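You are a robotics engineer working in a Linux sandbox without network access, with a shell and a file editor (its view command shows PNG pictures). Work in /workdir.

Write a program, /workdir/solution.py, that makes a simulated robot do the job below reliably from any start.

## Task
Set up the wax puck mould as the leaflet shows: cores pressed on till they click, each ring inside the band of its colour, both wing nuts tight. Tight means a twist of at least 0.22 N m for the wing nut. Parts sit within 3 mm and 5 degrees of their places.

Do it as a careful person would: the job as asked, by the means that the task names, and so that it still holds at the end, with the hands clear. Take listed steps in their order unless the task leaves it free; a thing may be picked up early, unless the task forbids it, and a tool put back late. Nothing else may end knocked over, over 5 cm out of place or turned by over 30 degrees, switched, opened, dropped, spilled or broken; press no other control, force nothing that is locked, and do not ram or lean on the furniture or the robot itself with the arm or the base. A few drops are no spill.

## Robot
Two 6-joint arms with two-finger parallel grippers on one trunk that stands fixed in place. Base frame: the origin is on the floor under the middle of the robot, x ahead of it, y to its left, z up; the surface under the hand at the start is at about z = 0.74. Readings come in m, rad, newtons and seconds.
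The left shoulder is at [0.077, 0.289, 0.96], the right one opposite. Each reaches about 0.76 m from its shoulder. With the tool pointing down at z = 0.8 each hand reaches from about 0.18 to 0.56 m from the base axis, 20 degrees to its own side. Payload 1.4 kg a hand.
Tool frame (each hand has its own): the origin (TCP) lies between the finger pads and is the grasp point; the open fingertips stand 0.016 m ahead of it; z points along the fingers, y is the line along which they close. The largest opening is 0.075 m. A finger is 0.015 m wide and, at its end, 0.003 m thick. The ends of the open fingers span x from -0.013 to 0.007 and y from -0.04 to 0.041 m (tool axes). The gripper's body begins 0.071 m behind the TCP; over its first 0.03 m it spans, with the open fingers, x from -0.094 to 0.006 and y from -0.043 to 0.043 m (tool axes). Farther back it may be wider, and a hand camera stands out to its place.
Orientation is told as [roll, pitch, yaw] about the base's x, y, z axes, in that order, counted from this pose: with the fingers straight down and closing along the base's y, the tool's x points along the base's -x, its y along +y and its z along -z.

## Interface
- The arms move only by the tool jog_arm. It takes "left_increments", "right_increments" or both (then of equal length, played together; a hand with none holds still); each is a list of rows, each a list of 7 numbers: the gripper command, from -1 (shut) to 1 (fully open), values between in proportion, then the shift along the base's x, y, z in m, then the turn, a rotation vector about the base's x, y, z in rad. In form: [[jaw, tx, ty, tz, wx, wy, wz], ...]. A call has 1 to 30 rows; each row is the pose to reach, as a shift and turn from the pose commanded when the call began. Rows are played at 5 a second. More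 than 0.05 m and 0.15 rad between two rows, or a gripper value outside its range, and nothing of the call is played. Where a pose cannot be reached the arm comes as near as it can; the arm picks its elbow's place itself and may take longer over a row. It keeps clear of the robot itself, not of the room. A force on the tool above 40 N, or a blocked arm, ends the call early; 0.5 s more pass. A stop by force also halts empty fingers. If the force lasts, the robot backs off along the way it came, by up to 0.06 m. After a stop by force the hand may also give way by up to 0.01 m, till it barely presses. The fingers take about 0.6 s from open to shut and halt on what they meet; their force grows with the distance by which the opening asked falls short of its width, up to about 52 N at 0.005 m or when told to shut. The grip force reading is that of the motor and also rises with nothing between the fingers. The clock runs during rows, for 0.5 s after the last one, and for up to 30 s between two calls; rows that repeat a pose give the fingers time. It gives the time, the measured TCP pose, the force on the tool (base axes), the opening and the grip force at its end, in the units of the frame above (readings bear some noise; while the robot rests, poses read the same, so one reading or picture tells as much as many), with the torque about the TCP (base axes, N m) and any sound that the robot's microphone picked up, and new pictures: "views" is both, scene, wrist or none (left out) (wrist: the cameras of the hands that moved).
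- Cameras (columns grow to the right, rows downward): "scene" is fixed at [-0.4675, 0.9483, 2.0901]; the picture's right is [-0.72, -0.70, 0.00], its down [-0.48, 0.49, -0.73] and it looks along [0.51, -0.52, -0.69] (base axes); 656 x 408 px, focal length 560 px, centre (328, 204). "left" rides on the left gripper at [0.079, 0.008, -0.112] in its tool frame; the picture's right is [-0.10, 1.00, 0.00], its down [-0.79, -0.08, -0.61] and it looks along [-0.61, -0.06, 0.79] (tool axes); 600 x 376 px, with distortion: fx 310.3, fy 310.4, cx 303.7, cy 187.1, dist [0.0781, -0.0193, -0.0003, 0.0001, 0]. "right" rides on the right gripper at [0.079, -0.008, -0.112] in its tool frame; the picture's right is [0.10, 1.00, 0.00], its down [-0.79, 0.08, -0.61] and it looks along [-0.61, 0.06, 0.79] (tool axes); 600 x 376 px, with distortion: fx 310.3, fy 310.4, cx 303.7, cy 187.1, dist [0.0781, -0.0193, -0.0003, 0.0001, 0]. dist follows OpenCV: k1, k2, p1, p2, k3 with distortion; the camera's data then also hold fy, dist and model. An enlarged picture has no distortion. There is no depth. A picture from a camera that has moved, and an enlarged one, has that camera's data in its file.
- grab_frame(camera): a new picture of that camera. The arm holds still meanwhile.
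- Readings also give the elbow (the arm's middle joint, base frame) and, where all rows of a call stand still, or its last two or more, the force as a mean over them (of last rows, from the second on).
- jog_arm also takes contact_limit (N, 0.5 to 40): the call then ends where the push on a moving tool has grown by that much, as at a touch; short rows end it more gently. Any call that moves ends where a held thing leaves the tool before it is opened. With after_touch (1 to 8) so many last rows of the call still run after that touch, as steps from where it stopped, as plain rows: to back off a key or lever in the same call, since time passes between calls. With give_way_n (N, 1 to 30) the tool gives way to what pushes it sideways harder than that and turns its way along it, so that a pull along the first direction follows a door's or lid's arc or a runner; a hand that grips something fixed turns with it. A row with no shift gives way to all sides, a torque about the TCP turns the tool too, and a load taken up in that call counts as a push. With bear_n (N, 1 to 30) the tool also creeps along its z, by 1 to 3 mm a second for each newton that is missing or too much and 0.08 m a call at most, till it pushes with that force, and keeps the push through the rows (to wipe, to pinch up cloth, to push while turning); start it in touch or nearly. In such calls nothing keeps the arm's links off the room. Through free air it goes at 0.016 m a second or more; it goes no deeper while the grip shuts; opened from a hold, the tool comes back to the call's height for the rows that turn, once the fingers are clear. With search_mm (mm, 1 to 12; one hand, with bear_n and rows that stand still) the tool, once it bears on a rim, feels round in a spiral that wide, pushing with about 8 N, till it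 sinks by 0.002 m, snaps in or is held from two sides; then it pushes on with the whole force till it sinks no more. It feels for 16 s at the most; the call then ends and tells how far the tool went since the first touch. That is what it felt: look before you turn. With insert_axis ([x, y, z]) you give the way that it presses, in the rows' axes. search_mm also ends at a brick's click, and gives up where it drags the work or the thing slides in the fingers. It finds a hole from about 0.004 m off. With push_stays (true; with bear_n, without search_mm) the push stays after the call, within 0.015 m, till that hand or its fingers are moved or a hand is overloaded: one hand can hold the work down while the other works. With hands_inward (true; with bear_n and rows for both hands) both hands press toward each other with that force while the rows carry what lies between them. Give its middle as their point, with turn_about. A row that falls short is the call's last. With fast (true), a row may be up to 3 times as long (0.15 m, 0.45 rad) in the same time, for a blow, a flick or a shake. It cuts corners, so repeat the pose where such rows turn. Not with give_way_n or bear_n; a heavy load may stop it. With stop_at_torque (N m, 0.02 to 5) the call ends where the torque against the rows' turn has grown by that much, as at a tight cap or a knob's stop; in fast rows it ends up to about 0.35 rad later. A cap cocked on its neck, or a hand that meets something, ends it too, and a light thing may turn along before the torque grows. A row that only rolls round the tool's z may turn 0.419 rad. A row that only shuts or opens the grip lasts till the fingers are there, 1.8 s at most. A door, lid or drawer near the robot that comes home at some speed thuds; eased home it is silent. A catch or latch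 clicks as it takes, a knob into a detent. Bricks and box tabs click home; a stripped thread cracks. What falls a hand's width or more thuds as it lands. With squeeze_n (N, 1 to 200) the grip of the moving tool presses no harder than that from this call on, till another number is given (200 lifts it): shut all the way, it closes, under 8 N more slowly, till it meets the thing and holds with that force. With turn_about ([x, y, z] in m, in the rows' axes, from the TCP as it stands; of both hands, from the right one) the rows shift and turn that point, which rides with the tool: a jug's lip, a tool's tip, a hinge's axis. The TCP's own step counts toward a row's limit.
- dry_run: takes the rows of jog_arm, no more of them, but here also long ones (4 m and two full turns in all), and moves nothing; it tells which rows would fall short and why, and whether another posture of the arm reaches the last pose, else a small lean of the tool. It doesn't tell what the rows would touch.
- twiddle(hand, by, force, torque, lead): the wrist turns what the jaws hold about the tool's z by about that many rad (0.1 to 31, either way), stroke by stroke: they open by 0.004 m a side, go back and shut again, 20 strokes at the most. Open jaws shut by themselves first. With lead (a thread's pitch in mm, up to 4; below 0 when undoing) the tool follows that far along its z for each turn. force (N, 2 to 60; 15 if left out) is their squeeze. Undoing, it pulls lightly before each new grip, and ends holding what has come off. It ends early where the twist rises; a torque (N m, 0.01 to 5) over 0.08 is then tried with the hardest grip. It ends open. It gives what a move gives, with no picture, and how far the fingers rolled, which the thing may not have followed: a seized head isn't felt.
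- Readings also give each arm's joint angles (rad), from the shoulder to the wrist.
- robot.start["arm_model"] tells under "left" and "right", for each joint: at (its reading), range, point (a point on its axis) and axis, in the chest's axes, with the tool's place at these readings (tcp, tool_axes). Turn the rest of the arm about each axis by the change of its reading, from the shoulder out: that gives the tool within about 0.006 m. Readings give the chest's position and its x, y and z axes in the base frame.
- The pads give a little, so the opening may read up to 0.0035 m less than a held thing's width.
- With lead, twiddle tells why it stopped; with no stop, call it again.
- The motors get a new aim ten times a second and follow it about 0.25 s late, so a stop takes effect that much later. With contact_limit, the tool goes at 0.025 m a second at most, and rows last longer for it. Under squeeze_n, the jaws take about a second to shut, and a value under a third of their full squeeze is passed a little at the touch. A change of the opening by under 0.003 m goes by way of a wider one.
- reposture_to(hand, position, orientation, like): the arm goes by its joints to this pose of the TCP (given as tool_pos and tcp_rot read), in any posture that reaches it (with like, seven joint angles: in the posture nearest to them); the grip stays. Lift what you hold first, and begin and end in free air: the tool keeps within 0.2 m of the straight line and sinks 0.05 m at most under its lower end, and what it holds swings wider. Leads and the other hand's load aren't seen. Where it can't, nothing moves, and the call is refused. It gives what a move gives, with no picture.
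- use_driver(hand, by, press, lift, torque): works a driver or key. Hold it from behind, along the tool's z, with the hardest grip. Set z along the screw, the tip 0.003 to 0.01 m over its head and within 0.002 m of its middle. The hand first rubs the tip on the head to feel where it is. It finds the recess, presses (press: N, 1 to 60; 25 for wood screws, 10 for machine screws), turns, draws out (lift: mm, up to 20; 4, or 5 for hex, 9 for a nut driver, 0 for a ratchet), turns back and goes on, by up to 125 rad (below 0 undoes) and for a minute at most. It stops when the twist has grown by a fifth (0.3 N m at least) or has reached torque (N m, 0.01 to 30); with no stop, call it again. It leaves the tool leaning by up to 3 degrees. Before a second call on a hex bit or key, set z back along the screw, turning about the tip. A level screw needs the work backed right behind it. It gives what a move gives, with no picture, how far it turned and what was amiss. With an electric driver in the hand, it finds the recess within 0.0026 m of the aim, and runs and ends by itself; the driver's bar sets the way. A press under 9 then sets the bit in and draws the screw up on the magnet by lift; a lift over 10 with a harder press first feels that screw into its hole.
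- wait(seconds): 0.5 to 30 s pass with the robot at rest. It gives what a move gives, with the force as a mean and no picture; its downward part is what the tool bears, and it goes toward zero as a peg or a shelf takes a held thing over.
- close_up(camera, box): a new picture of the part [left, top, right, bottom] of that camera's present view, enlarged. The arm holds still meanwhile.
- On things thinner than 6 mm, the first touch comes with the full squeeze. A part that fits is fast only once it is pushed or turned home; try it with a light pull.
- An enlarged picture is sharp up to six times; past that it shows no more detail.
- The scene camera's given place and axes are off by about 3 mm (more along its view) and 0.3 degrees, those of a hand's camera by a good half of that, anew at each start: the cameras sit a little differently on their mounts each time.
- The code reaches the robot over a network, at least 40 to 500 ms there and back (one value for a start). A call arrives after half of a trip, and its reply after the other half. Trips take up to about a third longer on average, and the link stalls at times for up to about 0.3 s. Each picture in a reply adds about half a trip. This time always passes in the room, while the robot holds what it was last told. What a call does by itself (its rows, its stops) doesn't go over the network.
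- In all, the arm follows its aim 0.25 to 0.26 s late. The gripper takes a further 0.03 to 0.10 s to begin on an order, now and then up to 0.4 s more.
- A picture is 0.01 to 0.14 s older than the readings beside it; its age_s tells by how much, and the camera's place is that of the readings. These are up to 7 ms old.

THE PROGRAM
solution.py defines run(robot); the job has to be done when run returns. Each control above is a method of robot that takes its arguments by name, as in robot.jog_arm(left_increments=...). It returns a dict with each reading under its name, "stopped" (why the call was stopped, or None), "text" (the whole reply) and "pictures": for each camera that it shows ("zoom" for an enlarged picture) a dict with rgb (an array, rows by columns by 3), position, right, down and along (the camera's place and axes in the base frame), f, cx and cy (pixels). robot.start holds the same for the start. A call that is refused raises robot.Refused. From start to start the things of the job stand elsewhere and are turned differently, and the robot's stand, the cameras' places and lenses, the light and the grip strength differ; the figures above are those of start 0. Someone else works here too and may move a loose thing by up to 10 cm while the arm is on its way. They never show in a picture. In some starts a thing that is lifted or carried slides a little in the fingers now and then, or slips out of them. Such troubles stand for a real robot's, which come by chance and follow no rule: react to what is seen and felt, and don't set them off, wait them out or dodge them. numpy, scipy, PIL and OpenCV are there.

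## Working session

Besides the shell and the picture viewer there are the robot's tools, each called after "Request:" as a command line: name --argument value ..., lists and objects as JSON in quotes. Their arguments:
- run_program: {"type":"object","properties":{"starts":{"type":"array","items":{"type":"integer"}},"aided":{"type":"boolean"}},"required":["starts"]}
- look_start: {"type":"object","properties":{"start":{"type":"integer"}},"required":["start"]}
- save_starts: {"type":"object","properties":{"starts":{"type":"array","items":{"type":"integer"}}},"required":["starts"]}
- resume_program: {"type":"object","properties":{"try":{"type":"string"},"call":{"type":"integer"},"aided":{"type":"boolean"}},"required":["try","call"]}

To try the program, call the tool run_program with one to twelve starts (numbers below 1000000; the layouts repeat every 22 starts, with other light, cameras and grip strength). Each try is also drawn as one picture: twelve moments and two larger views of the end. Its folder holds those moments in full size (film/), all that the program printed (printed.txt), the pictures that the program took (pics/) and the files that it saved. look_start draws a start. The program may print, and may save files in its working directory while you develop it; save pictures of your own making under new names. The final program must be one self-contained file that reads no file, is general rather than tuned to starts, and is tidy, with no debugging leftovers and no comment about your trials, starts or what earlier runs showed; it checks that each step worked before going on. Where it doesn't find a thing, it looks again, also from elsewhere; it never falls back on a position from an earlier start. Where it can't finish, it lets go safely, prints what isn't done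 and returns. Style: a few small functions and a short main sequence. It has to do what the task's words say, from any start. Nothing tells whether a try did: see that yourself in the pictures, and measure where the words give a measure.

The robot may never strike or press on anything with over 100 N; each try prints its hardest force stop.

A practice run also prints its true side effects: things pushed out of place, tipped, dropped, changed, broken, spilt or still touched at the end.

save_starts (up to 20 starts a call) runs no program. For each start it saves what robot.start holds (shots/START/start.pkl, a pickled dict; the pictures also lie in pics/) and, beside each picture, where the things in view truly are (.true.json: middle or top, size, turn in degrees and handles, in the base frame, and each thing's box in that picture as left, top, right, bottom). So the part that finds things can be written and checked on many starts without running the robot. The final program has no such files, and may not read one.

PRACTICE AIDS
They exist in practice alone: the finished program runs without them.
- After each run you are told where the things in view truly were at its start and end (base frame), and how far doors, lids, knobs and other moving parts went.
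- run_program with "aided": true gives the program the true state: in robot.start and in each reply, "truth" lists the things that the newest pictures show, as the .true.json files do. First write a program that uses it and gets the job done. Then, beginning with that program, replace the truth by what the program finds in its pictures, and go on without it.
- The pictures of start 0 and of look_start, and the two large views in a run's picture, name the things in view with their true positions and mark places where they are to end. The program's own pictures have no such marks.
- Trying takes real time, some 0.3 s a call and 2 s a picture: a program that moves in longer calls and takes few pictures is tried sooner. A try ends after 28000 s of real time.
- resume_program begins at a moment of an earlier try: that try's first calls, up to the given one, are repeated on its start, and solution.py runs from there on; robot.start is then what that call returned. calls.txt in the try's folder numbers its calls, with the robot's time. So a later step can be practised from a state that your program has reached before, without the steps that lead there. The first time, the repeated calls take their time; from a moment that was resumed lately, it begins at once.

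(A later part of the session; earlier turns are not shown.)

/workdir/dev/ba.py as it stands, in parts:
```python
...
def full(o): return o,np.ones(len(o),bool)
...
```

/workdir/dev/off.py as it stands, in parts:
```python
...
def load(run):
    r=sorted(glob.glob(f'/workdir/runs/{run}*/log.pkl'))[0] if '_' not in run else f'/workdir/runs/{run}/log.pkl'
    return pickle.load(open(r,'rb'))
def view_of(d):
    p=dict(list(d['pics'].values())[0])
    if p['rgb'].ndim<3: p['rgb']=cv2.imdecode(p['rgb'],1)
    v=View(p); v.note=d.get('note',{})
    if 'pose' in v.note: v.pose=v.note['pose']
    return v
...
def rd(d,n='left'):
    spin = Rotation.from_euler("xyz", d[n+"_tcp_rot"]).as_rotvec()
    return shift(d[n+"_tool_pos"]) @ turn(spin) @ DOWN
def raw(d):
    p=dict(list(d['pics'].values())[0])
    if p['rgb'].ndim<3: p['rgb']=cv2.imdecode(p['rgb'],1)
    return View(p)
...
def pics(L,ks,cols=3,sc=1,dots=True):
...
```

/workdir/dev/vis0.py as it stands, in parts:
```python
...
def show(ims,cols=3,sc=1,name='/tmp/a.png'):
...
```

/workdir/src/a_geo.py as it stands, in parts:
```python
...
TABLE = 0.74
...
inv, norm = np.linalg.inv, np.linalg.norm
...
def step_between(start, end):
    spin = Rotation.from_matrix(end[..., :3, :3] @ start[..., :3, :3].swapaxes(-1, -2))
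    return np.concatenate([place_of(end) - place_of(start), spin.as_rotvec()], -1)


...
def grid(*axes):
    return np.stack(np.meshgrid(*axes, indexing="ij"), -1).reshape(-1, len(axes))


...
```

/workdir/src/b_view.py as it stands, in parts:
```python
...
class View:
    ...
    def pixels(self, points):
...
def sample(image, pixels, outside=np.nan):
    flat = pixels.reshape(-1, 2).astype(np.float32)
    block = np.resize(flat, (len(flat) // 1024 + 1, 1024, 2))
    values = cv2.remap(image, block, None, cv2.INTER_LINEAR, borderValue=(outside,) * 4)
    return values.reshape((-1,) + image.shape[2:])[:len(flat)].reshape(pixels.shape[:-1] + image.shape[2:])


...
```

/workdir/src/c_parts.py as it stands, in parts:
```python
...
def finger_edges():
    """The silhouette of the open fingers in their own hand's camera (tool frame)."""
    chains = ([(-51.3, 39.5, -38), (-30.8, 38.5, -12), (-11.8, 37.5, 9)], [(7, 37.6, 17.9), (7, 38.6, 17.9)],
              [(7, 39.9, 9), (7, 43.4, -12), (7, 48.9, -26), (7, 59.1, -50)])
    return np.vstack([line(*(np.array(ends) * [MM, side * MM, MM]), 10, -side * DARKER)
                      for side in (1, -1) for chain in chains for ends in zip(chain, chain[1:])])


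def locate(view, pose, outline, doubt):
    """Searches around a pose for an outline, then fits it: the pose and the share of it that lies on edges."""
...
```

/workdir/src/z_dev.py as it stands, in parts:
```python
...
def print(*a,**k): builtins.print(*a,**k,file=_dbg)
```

Request:
run_program --starts '[3,4,7,9,14,16,17,20]' --aided true

```text
start 3: the program ran to its end; ended at 65 s after 60 calls; force stops 0; side effects: none; picture: runs/025_start3/film.png
truly, at the start (base frame, m): mould base middle [0.455, -0.094, 0.773], turned -178.0 degrees; stamp disc middle [0.366, 0.294, 0.762], turned -87.0 degrees; mould ring middle [0.533, 0.29, 0.755], turned -118.0 degrees; stamp disc middle [0.369, 0.228, 0.762], turned -87.0 degrees; mould ring middle [0.567, 0.153, 0.755], turned -171.0 degrees; stamp disc middle [0.372, 0.162, 0.762], turned -87.0 degrees; mould ring middle [0.462, 0.383, 0.755], turned -71.0 degrees; stamp disc middle [0.375, 0.096, 0.762], turned -87.0 degrees; mould ring middle [0.709, 0.25, 0.755], turned -117.0 degrees; clamp plate middle [0.681, -0.409, 0.756], turned 176.0 degrees; thick washer middle [0.291, -0.227, 0.742], turned -141.0 degrees; thick washer middle [0.347, -0.367, 0.742], turned -141.0 degrees; mould core middle [0.576, -0.289, 0.76], turned 84.0 degrees; mould core middle [0.449, -0.473, 0.76], turned -128.0 degrees; mould core middle [0.491, -0.499, 0.76], turned -172.0 degrees; mould core middle [0.466, -0.293, 0.76], turned 144.0 degrees
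truly, at the end (base frame, m): mould base middle [0.455, -0.094, 0.773], turned -178.0 degrees; stamp disc middle [0.366, 0.294, 0.762], turned -87.0 degrees; mould ring middle [0.533, 0.29, 0.755], turned -118.0 degrees; stamp disc middle [0.369, 0.228, 0.762], turned -87.0 degrees; mould ring middle [0.567, 0.153, 0.755], turned -171.0 degrees; stamp disc middle [0.372, 0.162, 0.762], turned -87.0 degrees; mould ring middle [0.462, 0.383, 0.755], turned -71.0 degrees; stamp disc middle [0.375, 0.096, 0.762], turned -87.0 degrees; mould ring middle [0.709, 0.25, 0.755], turned -117.0 degrees; clamp plate middle [0.681, -0.409, 0.756], turned 176.0 degrees; thick washer middle [0.291, -0.227, 0.742], turned -141.0 degrees; thick washer middle [0.347, -0.367, 0.742], turned -141.0 degrees; mould core middle [0.576, -0.289, 0.76], turned 84.0 degrees; mould core middle [0.449, -0.473, 0.76], turned -128.0 degrees; mould core middle [0.491, -0.499, 0.76], turned -172.0 degrees; mould core middle [0.466, -0.293, 0.76], turned 144.0 degrees

start 4: the program ran to its end; ended at 52 s after 60 calls; force stops 0; side effects: none; picture: runs/025_start4/film.png
truly, at the start (base frame, m): mould base middle [0.486, -0.201, 0.773], turned -83.0 degrees; stamp disc middle [0.293, 0.189, 0.762], turned -62.0 degrees; mould ring middle [0.645, -0.058, 0.755], turned 35.0 degrees; stamp disc middle [0.324, 0.131, 0.762], turned -62.0 degrees; mould ring middle [0.611, 0.189, 0.755], turned -127.0 degrees; stamp disc middle [0.355, 0.073, 0.762], turned -62.0 degrees; mould ring middle [0.51, 0.047, 0.755], turned -52.0 degrees; stamp disc middle [0.386, 0.015, 0.762], turned -62.0 degrees; mould ring middle [0.328, -0.093, 0.755], turned -45.0 degrees; clamp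 plate middle [0.596, -0.513, 0.756], turned -8.0 degrees; thick washer middle [0.281, -0.581, 0.742], turned 112.0 degrees; thick washer middle [0.494, -0.37, 0.742], turned 121.0 degrees; mould core middle [0.664, -0.186, 0.76], turned 91.0 degrees; mould core middle [0.278, -0.472, 0.76], turned -14.0 degrees; mould core middle [0.363, -0.574, 0.76], turned -98.0 degrees; wing nut middle [0.356, -0.191, 0.75], turned 93.0 degrees
truly, at the end (base frame, m): mould base middle [0.486, -0.201, 0.773], turned -83.0 degrees; stamp disc middle [0.293, 0.189, 0.762], turned -62.0 degrees; mould ring middle [0.645, -0.058, 0.755], turned 35.0 degrees; stamp disc middle [0.324, 0.131, 0.762], turned -62.0 degrees; mould ring middle [0.611, 0.189, 0.755], turned -127.0 degrees; stamp disc middle [0.355, 0.073, 0.762], turned -62.0 degrees; mould ring middle [0.51, 0.047, 0.755], turned -52.0 degrees; stamp disc middle [0.386, 0.015, 0.762], turned -62.0 degrees; mould ring middle [0.328, -0.093, 0.755], turned -45.0 degrees; clamp plate middle [0.596, -0.513, 0.756], turned -8.0 degrees; thick washer middle [0.281, -0.581, 0.742], turned 112.0 degrees; thick washer middle [0.494, -0.37, 0.742], turned 121.0 degrees; mould core middle [0.664, -0.186, 0.76], turned 91.0 degrees; mould core middle [0.278, -0.472, 0.76], turned -14.0 degrees; mould core middle [0.243, -0.446, 0.76], turned -116.0 degrees; mould core middle [0.363, -0.574, 0.76], turned -98.0 degrees

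start 7: the program ran to its end; ended at 62 s after 60 calls; force stops 0; side effects: none; picture: runs/025_start7/film.png
truly, at the start (base frame, m): mould base middle [0.38, -0.09, 0.773], turned -175.0 degrees; stamp disc middle [0.485, 0.306, 0.762], turned -98.0 degrees; mould ring middle [0.625, 0.171, 0.755], turned -155.0 degrees; stamp disc middle [0.476, 0.241, 0.762], turned -98.0 degrees; mould ring middle [0.584, 0.053, 0.755], turned -135.0 degrees; stamp disc middle [0.467, 0.176, 0.762], turned -98.0 degrees; mould ring middle [0.26, 0.15, 0.755], turned -171.0 degrees; stamp disc middle [0.459, 0.11, 0.762], turned -98.0 degrees; mould ring middle [0.364, 0.118, 0.755], turned -37.0 degrees; clamp plate middle [0.562, -0.324, 0.756], turned -161.0 degrees; thick washer middle [0.579, -0.126, 0.742], turned -110.0 degrees; thick washer middle [0.324, -0.266, 0.742], turned -85.0 degrees; mould core middle [0.534, -0.019, 0.76], turned 39.0 degrees; mould core middle [0.553, -0.063, 0.76], turned 0.0 degrees; mould core middle [0.639, -0.14, 0.76], turned 34.0 degrees; mould core middle [0.382, -0.297, 0.76], turned -78.0 degrees
truly, at the end (base frame, m): mould base middle [0.38, -0.09, 0.773], turned -175.0 degrees; stamp disc middle [0.485, 0.306, 0.762], turned -98.0 degrees; mould ring middle [0.625, 0.171, 0.755], turned -155.0 degrees; stamp disc middle [0.476, 0.241, 0.762], turned -98.0 degrees; mould ring middle [0.584, 0.053, 0.755], turned -135.0 degrees; stamp disc middle [0.467, 0.176, 0.762], turned -98.0 degrees; mould ring middle [0.26, 0.15, 0.755], turned -171.0 degrees; stamp disc middle [0.459, 0.11, 0.762], turned -98.0 degrees; mould ring middle [0.364, 0.118, 0.755], turned -37.0 degrees; clamp plate middle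 [0.562, -0.324, 0.756], turned -161.0 degrees; thick washer middle [0.579, -0.126, 0.742], turned -110.0 degrees; thick washer middle [0.324, -0.266, 0.742], turned -85.0 degrees; mould core middle [0.534, -0.019, 0.76], turned 39.0 degrees; mould core middle [0.553, -0.063, 0.76], turned 0.0 degrees; mould core middle [0.639, -0.14, 0.76], turned 34.0 degrees; mould core middle [0.382, -0.297, 0.76], turned -78.0 degrees

start 9: the program ran to its end; ended at 44 s after 60 calls; force stops 0; side effects: none; picture: runs/025_start9/film.png
truly, at the start (base frame, m): mould base middle [0.434, -0.182, 0.773], turned 7.0 degrees; stamp disc middle [0.461, 0.162, 0.762], turned -93.0 degrees; mould ring middle [0.549, 0.21, 0.755], turned 84.0 degrees; stamp disc middle [0.457, 0.097, 0.762], turned -93.0 degrees; mould ring middle [0.361, 0.259, 0.755], turned -135.0 degrees; stamp disc middle [0.453, 0.031, 0.762], turned -93.0 degrees; mould ring middle [0.639, 0.067, 0.755], turned -97.0 degrees; stamp disc middle [0.449, -0.035, 0.762], turned -93.0 degrees; mould ring middle [0.62, -0.085, 0.755], turned 44.0 degrees; clamp plate middle [0.628, -0.554, 0.756], turned 27.0 degrees; thick washer middle [0.63, -0.238, 0.742], turned 46.0 degrees; thick washer middle [0.398, -0.521, 0.742], turned -149.0 degrees; mould core middle [0.697, -0.246, 0.76], turned 47.0 degrees; mould core middle [0.265, -0.331, 0.76], turned -174.0 degrees; mould core middle [0.491, -0.406, 0.76], turned 105.0 degrees; mould core middle [0.611, -0.3, 0.76], turned -173.0 degrees
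truly, at the end (base frame, m): mould base middle [0.434, -0.182, 0.773], turned 7.0 degrees; stamp disc middle [0.461, 0.162, 0.762], turned -93.0 degrees; mould ring middle [0.549, 0.21, 0.755], turned 84.0 degrees; stamp disc middle [0.457, 0.097, 0.762], turned -93.0 degrees; mould ring middle [0.361, 0.259, 0.755], turned -135.0 degrees; stamp disc middle [0.453, 0.031, 0.762], turned -93.0 degrees; mould ring middle [0.639, 0.067, 0.755], turned -97.0 degrees; stamp disc middle [0.449, -0.035, 0.762], turned -93.0 degrees; mould ring middle [0.62, -0.085, 0.755], turned 44.0 degrees; clamp plate middle [0.628, -0.554, 0.756], turned 27.0 degrees; thick washer middle [0.63, -0.238, 0.742], turned 46.0 degrees; thick washer middle [0.398, -0.521, 0.742], turned -149.0 degrees; mould core middle [0.697, -0.246, 0.76], turned 47.0 degrees; mould core middle [0.265, -0.331, 0.76], turned -174.0 degrees; mould core middle [0.491, -0.406, 0.76], turned 105.0 degrees; mould core middle [0.611, -0.3, 0.76], turned -173.0 degrees

start 14: the program ran to its end; ended at 48 s after 60 calls; force stops 0; side effects: none; picture: runs/025_start14/film.png
truly, at the start (base frame, m): mould base middle [0.506, 0.05, 0.773], turned -99.0 degrees; stamp disc middle [0.406, 0.452, 0.762], turned -99.0 degrees; mould ring middle [0.65, 0.479, 0.755], turned 47.0 degrees; stamp disc middle [0.397, 0.387, 0.762], turned -99.0 degrees; mould ring middle [0.542, 0.595, 0.755], turned -18.0 degrees; stamp disc middle [0.387, 0.322, 0.762], turned -99.0 degrees; mould ring middle [0.527, 0.263, 0.755], turned -111.0 degrees; stamp disc middle [0.377, 0.256, 0.762], turned -99.0 degrees; mould ring middle [0.67, 0.061, 0.755], turned -19.0 degrees; clamp plate middle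 [0.589, -0.268, 0.756], turned -86.0 degrees; thick washer middle [0.343, 0.053, 0.742], turned 116.0 degrees; thick washer middle [0.441, -0.185, 0.742], turned 140.0 degrees; mould core middle [0.566, -0.107, 0.76], turned 51.0 degrees; mould core middle [0.395, -0.132, 0.76], turned 105.0 degrees; mould core middle [0.473, -0.119, 0.76], turned 129.0 degrees; mould core middle [0.388, -0.019, 0.76], turned 96.0 degrees
truly, at the end (base frame, m): mould base middle [0.506, 0.05, 0.773], turned -99.0 degrees; stamp disc middle [0.406, 0.452, 0.762], turned -99.0 degrees; mould ring middle [0.65, 0.479, 0.755], turned 47.0 degrees; stamp disc middle [0.397, 0.387, 0.762], turned -99.0 degrees; mould ring middle [0.542, 0.595, 0.755], turned -18.0 degrees; stamp disc middle [0.387, 0.322, 0.762], turned -99.0 degrees; mould ring middle [0.527, 0.263, 0.755], turned -111.0 degrees; stamp disc middle [0.377, 0.256, 0.762], turned -99.0 degrees; mould ring middle [0.67, 0.061, 0.755], turned -19.0 degrees; clamp plate middle [0.589, -0.268, 0.756], turned -86.0 degrees; thick washer middle [0.343, 0.053, 0.742], turned 116.0 degrees; thick washer middle [0.441, -0.185, 0.742], turned 140.0 degrees; mould core middle [0.566, -0.107, 0.76], turned 51.0 degrees; mould core middle [0.395, -0.132, 0.76], turned 105.0 degrees; mould core middle [0.473, -0.119, 0.76], turned 129.0 degrees; mould core middle [0.388, -0.019, 0.76], turned 96.0 degrees

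start 16: the program ran to its end; ended at 47 s after 60 calls; force stops 0; side effects: none; picture: runs/025_start16/film.png
truly, at the start (base frame, m): mould base middle [0.484, -0.027, 0.773], turned -90.0 degrees; stamp disc middle [0.445, 0.339, 0.762], turned -90.0 degrees; mould ring middle [0.664, -0.014, 0.755], turned -107.0 degrees; stamp disc middle [0.445, 0.273, 0.762], turned -90.0 degrees; mould ring middle [0.543, 0.151, 0.755], turned -50.0 degrees; stamp disc middle [0.445, 0.207, 0.762], turned -90.0 degrees; mould ring middle [0.243, -0.017, 0.755], turned 140.0 degrees; stamp disc middle [0.445, 0.141, 0.762], turned -90.0 degrees; mould ring middle [0.656, 0.265, 0.755], turned -145.0 degrees; clamp plate middle [0.575, -0.332, 0.756], turned -97.0 degrees; thick washer middle [0.358, -0.085, 0.742], turned 44.0 degrees; thick washer middle [0.38, -0.165, 0.742], turned 78.0 degrees; mould core middle [0.622, -0.098, 0.76], turned -121.0 degrees; mould core middle [0.702, -0.127, 0.76], turned -128.0 degrees; mould core middle [0.408, -0.284, 0.76], turned -90.0 degrees; mould core middle [0.374, -0.243, 0.76], turned 89.0 degrees
truly, at the end (base frame, m): mould base middle [0.484, -0.027, 0.773], turned -90.0 degrees; stamp disc middle [0.445, 0.339, 0.762], turned -90.0 degrees; mould ring middle [0.664, -0.014, 0.755], turned -107.0 degrees; stamp disc middle [0.445, 0.273, 0.762], turned -90.0 degrees; mould ring middle [0.543, 0.151, 0.755], turned -50.0 degrees; stamp disc middle [0.445, 0.207, 0.762], turned -90.0 degrees; mould ring middle [0.243, -0.017, 0.755], turned 140.0 degrees; stamp disc middle [0.445, 0.141, 0.762], turned -90.0 degrees; mould ring middle [0.656, 0.265, 0.755], turned -145.0 degrees; clamp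 plate middle [0.575, -0.332, 0.756], turned -97.0 degrees; thick washer middle [0.358, -0.085, 0.742], turned 44.0 degrees; thick washer middle [0.38, -0.165, 0.742], turned 78.0 degrees; mould core middle [0.622, -0.098, 0.76], turned -121.0 degrees; mould core middle [0.702, -0.127, 0.76], turned -128.0 degrees; mould core middle [0.408, -0.284, 0.76], turned -90.0 degrees; mould core middle [0.374, -0.243, 0.76], turned 89.0 degrees

start 17: the program ran to its end; ended at 56 s after 60 calls; force stops 0; side effects: none; picture: runs/025_start17/film.png
truly, at the start (base frame, m): mould base middle [0.437, 0.199, 0.773], turned 11.0 degrees; stamp disc middle [0.369, 0.587, 0.762], turned -76.0 degrees; mould ring middle [0.57, 0.657, 0.755], turned -23.0 degrees; stamp disc middle [0.385, 0.523, 0.762], turned -76.0 degrees; mould ring middle [0.671, 0.406, 0.755], turned -93.0 degrees; stamp disc middle [0.401, 0.459, 0.762], turned -76.0 degrees; mould ring middle [0.575, 0.474, 0.755], turned -151.0 degrees; stamp disc middle [0.418, 0.395, 0.762], turned -76.0 degrees; mould ring middle [0.545, 0.381, 0.755], turned -161.0 degrees; clamp plate middle [0.581, -0.06, 0.756], turned -91.0 degrees; thick washer middle [0.632, 0.24, 0.742], turned 2.0 degrees; mould core middle [0.409, -0.086, 0.76], turned 24.0 degrees; mould core middle [0.693, -0.085, 0.76], turned -78.0 degrees; mould core middle [0.397, 0.031, 0.76], turned 19.0 degrees; mould core middle [0.405, -0.19, 0.76], turned 116.0 degrees; wing nut middle [0.324, -0.22, 0.75], turned -122.0 degrees
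truly, at the end (base frame, m): mould base middle [0.437, 0.199, 0.773], turned 11.0 degrees; stamp disc middle [0.369, 0.587, 0.762], turned -76.0 degrees; mould ring middle [0.57, 0.657, 0.755], turned -23.0 degrees; stamp disc middle [0.385, 0.523, 0.762], turned -76.0 degrees; mould ring middle [0.671, 0.406, 0.755], turned -93.0 degrees; stamp disc middle [0.401, 0.459, 0.762], turned -76.0 degrees; mould ring middle [0.575, 0.474, 0.755], turned -151.0 degrees; stamp disc middle [0.418, 0.395, 0.762], turned -76.0 degrees; mould ring middle [0.545, 0.381, 0.755], turned -161.0 degrees; clamp plate middle [0.581, -0.06, 0.756], turned -91.0 degrees; thick washer middle [0.632, 0.24, 0.742], turned 2.0 degrees; thick washer middle [0.541, -0.216, 0.742], turned -96.0 degrees; mould core middle [0.409, -0.086, 0.76], turned 24.0 degrees; mould core middle [0.693, -0.085, 0.76], turned -78.0 degrees; mould core middle [0.397, 0.031, 0.76], turned 19.0 degrees; mould core middle [0.405, -0.19, 0.76], turned 116.0 degrees

start 20: the program ran to its end; ended at 50 s after 60 calls; force stops 0; side effects: none; picture: runs/025_start20/film.png
truly, at the start (base frame, m): mould base middle [0.429, -0.114, 0.773], turned 7.0 degrees; stamp disc middle [0.443, 0.272, 0.762], turned -88.0 degrees; mould ring middle [0.23, 0.003, 0.755], turned 82.0 degrees; stamp disc middle [0.445, 0.206, 0.762], turned -88.0 degrees; mould ring middle [0.647, 0.259, 0.755], turned 101.0 degrees; stamp disc middle [0.447, 0.14, 0.762], turned -88.0 degrees; mould ring middle [0.546, 0.294, 0.755], turned -143.0 degrees; stamp disc middle [0.449, 0.074, 0.762], turned -88.0 degrees; mould ring middle [0.577, 0.09, 0.755], turned 30.0 degrees; clamp plate middle [0.635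, -0.343, 0.756], turned -86.0 degrees; thick washer middle [0.549, 0.015, 0.742], turned -33.0 degrees; thick washer middle [0.469, -0.4, 0.742], turned -40.0 degrees; mould core middle [0.462, -0.317, 0.76], turned 27.0 degrees; mould core middle [0.495, -0.439, 0.76], turned 1.0 degrees; mould core middle [0.349, -0.376, 0.76], turned -91.0 degrees; mould core middle [0.522, -0.395, 0.76], turned 49.0 degrees
truly, at the end (base frame, m): mould base middle [0.429, -0.114, 0.773], turned 7.0 degrees; stamp disc middle [0.443, 0.272, 0.762], turned -88.0 degrees; mould ring middle [0.23, 0.003, 0.755], turned 82.0 degrees; stamp disc middle [0.445, 0.206, 0.762], turned -88.0 degrees; mould ring middle [0.647, 0.259, 0.755], turned 101.0 degrees; stamp disc middle [0.447, 0.14, 0.762], turned -88.0 degrees; mould ring middle [0.546, 0.294, 0.755], turned -143.0 degrees; stamp disc middle [0.449, 0.074, 0.762], turned -88.0 degrees; mould ring middle [0.577, 0.09, 0.755], turned 30.0 degrees; clamp plate middle [0.635, -0.343, 0.756], turned -86.0 degrees; thick washer middle [0.549, 0.015, 0.742], turned -33.0 degrees; thick washer middle [0.469, -0.4, 0.742], turned -40.0 degrees; mould core middle [0.462, -0.317, 0.76], turned 27.0 degrees; mould core middle [0.495, -0.439, 0.76], turned 1.0 degrees; mould core middle [0.349, -0.376, 0.76], turned -91.0 degrees; mould core middle [0.522, -0.395, 0.76], turned 49.0 degrees
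```

```bash
cd /workdir/dev; cat > t.py <<'E'
from off import *
for r in sorted(glob.glob('/workdir/runs/02[45]_*')):
    L=pickle.load(open(r+'/log.pkl','rb')); le,re,lm,rm,base=pickle.load(open(r+'/cal.pkl','rb'))
    costs=[l.split()[-1] for l in open(r+'/debug.txt' if '025' in r else r+'/printed.txt') if l.startswith('cal')]
    shares=[l.split()[1] for l in open(r+'/debug.txt' if '025' in r else r+'/printed.txt') if l.startswith('cal')]
    for i,n in enumerate(('left','right')):
        Fs=[]
        for _,kw,d in L:
            if 'pics' in d and list(d['pics'])==[n]:
                v=raw(d); v.pose=inv(rd(d,n))@v.pose
                F,sh=locate(v,np.eye(4),finger_edges(),np.array([.002]*3+[.002]*3)); Fs.append(np.r_[step_between(np.eye(4),F)*1000,sh])
        Fs=np.array(Fs); print(r[-8:],n[0],np.median(Fs,0).round(1),'maxdev',abs(Fs-np.median(Fs,0)).max(0)[:3].round(1),costs[5+6*i],min(shares[6*i:6*i+6]))
E
python3 t.py
```

```text
Traceback (most recent call last):
  File "/workdir/dev/t.py", line 10, in <module>
    v=raw(d); v.pose=inv(rd(d,n))@v.pose
                         ~~^^^^^
  File "/workdir/dev/off.py", line 24, in rd
    spin = Rotation.from_euler("xyz", d[n+"_tcp_rot"]).as_rotvec()
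                                      ~^^^^^^^^^^^^^^
KeyError: 'left_tcp_rot'
```

```bash
cd /workdir/dev; sed -i 's/v.pose=inv(rd(d,n))@v.pose/v.pose=inv(rd(L[0][2],n))@View({**L[0][2]["pics"][n],"rgb":np.zeros((2,2,3))}).pose/' t.py; python3 t.py
```

```text
4_start1 l [ 0.1  0.5 -2.1  1.6  0.6 -0.1  0.8] maxdev [0.1 0.  0.2] 9.6 0.76
4_start1 r [-0.8  0.3  3.3 -0.7 -0.1 -0.6  0.8] maxdev [0.1 0.  0.3] 38.2 0.58
_start11 l [ 1.2  3.2 -2.5  1.5 -0.1  0.1  0.8] maxdev [0.2 0.  0.3] 33.9 0.8
_start11 r [ 1.7  1.1 -3.3 -0.6  1.3  0.   0.8] maxdev [0.1 0.  0.1] 15.1 0.77
_start14 l [-1.  -0.4  2.5  1.  -0.5  0.1  0.8] maxdev [0.1 0.1 0.3] 9.4 0.75
_start14 r [ 1.4  0.3 -1.8 -0.  -1.1 -0.7  0.8] maxdev [0.1 0.1 0.2] 17.3 0.7
_start16 l [ 1.5 -1.7 -0.9  1.1  0.7 -0.3  0.8] maxdev [0.2 0.1 0.2] 16.1 0.75
_start16 r [ 3.3 -1.5 -0.7 -2.1  0.8  0.6  0.8] maxdev [0.1 0.  0.2] 36.7 0.76
_start17 l [ 1.6  1.1  0.1 -0.2 -0.1  0.6  0.8] maxdev [0.1 0.1 0.2] 14.1 0.76
_start17 r [ 1.6  0.9 -0.3 -0.4  0.1 -0.5  0.8] maxdev [0.1 0.1 0.1] 24.3 0.7
_start20 l [-0.9  0.3 -0.9  1.   0.3  0.   0.8] maxdev [0.2 0.  0.1] 18.1 0.79
_start20 r [-0.5 -0.   1.6 -2.5 -0.5  0.4  0.8] maxdev [0.1 0.1 0.2] 18.7 0.83
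5_start3 l [-0.8 -1.2  0.8  2.1  0.2  0.2  0.8] maxdev [0.1 0.1 0.3] 687.4 0.54
5_start3 r [-0.8 -1.   3.4  0.1 -0.3 -0.5  0.8] maxdev [0.1 0.  0.2] 12.2 0.79
5_start4 l [ 1.2 -0.2  0.4  1.  -0.3  0.2  0.8] maxdev [0.2 0.1 0.2] 17.6 0.75
5_start4 r [-1.3  0.6 -1.  -4.  -0.5  1.   0.8] maxdev [0.1 0.1 0.2] 40.6 0.82
5_start7 l [ 0.3  0.  -1.3  1.7  0.5 -0.2  0.8] maxdev [0.1 0.  0.3] 13.6 0.76
5_start7 r [-1.6 -1.6  3.   1.1  1.2 -0.7  0.8] maxdev [2.  0.1 2.9] 21.6 0.8
5_start9 l [ 0.   1.   0.5  3.4  0.4 -1.2  0.8] maxdev [0.2 0.  0.2] 13.5 0.73
5_start9 r [-0.7  1.3  1.9 -0.6  0.2 -0.   0.8] maxdev [0.2 0.1 0.3] 10.4 0.8
```

```bash
cd /workdir/dev; head -8 ../runs/025_start3/debug.txt; cat > t.py <<'E'
from off import *
L=load('025_start3')
for k,(n,kw,d) in enumerate(L[:18]):
    if n=='jog_arm': print(k,len(list(kw.values())[0]),d['clock'],np.array(d['left_joint angles']),d['stopped'])
pics(L,[5,7,9,11,13,15],sc=.7)
E
python3 t.py
```

```text
fingers 0.7833333333333333 [-0.9631 -1.2572  1.0166  2.5628 -0.0801 -0.0333]
cal 0.74 [  4.1987   9.7908  -4.7306  44.2062  28.2436 -61.1066] 5.8
cal 0.97 [  3.9968  -2.6525   5.7197  -7.9841 -13.1232  -3.8615] 18.1
cal 0.88 [-0.5306  1.4288  0.0318  2.4323 -1.4214 -1.0329] 20.0
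cal 0.9 [-1.0915 -1.1562 -0.7499 -6.5374 -3.5547  3.7253] 29.7
cal 0.54 [-12.0156  12.5878 -12.9483  42.0758  37.8185  -0.5318] 557.3
cal 0.93 [ 10.3173   1.58     7.7784 -12.5946 -46.4028  -0.4252] 687.4
[   4.861     7.039   -10.3747   54.695   -14.5304   -0.1054  -23.5687   31.9661  164.0426  -66.749   -34.6306  105.9266 -232.493  -259.0664 -671.4759]
1 7 2.1 [-0.3  -0.26  0.    1.97  1.43  1.58 -0.29] None
2 5 4.0 [-0.3  -0.26  0.    1.97  1.43  1.58 -0.29] None
4 18 9.0 [ 0.74  1.12  0.    0.6   1.19  1.35 -0.71] None
6 3 10.9 [ 0.6   0.74  0.    1.1   1.08  1.29 -0.81] None
8 5 13.3 [ 0.78  0.95  0.    0.66  1.29  1.58 -0.09] None
10 3 15.3 [ 0.77  0.75  0.    1.37  0.55  1.56 -0.08] None
12 4 17.4 [0.8  1.16 0.   0.53 1.16 1.71 0.29] None
14 5 19.9 [0.99 1.04 0.   0.6  1.38 1.95 1.02] None
16 11 23.6 [-0.04  0.72  0.    0.74  1.52  1.56 -0.1 ] None
```

View /tmp/a.png

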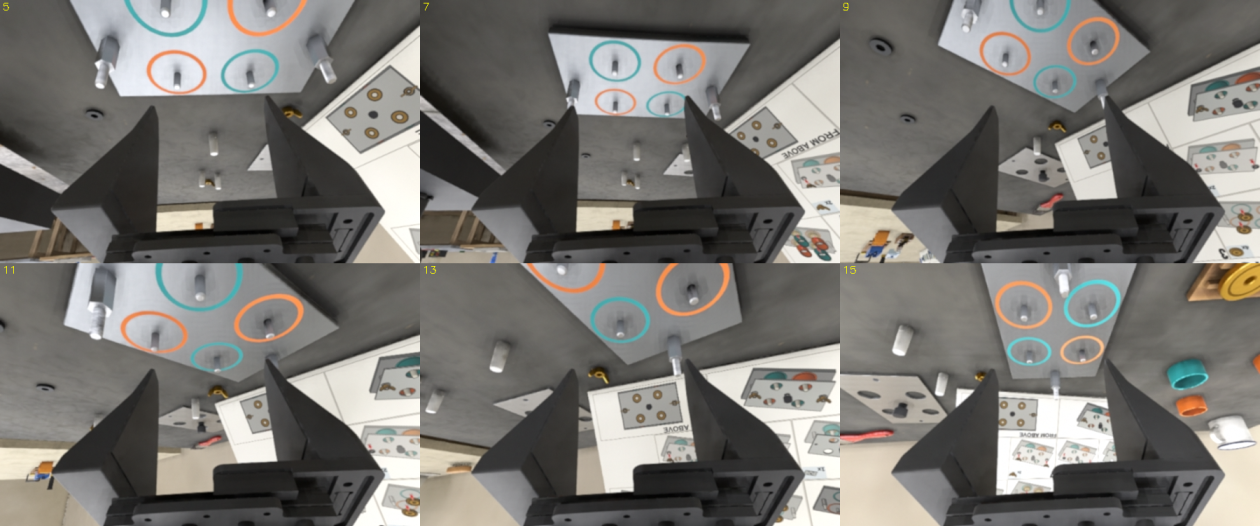

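```bash
cd /workdir/dev; cat > t.py <<'E'
from off import *
ims=[]
g=grid(np.arange(1,.15,-.0025),np.arange(.75,-.75,-.0025),[TABLE])
for r in sorted(glob.glob('/workdir/runs/02[45]_*'))[1:]:
    L=pickle.load(open(r+'/log.pkl','rb')); im=np.zeros((len(g),3)); best=np.full(len(g),1e9)
    for _,kw,d in L:
        if d.get('note',{}).get('survey')=='whole':
            v=view_of(d); p=v.pixels(g); s=sample(v.rgb,p); c=abs(p[:,1]-60)+.05*abs(p[:,0]-300); ok=~np.isnan(s[:,0])&(c<best); im[ok]=s[ok]; best[ok]=c[ok]
    im=im.reshape(340,600,3).astype(np.uint8); cv2.putText(im,r[-7:],(3,330),0,.6,(255,255,0)); ims.append(im)
show(ims)
import json
print({t['name'] for f in glob.glob('/workdir/shots/*/pics/*.true.json') for t in (lambda d:d if isinstance(d,list) else d.get('things',d))(json.load(open(f)))})
E
python3 t.py
```

```text
{'mould base', 'mould core', 'stamp disc', 'clamp plate', 'mould ring', 'thick washer', 'wing nut'}
```

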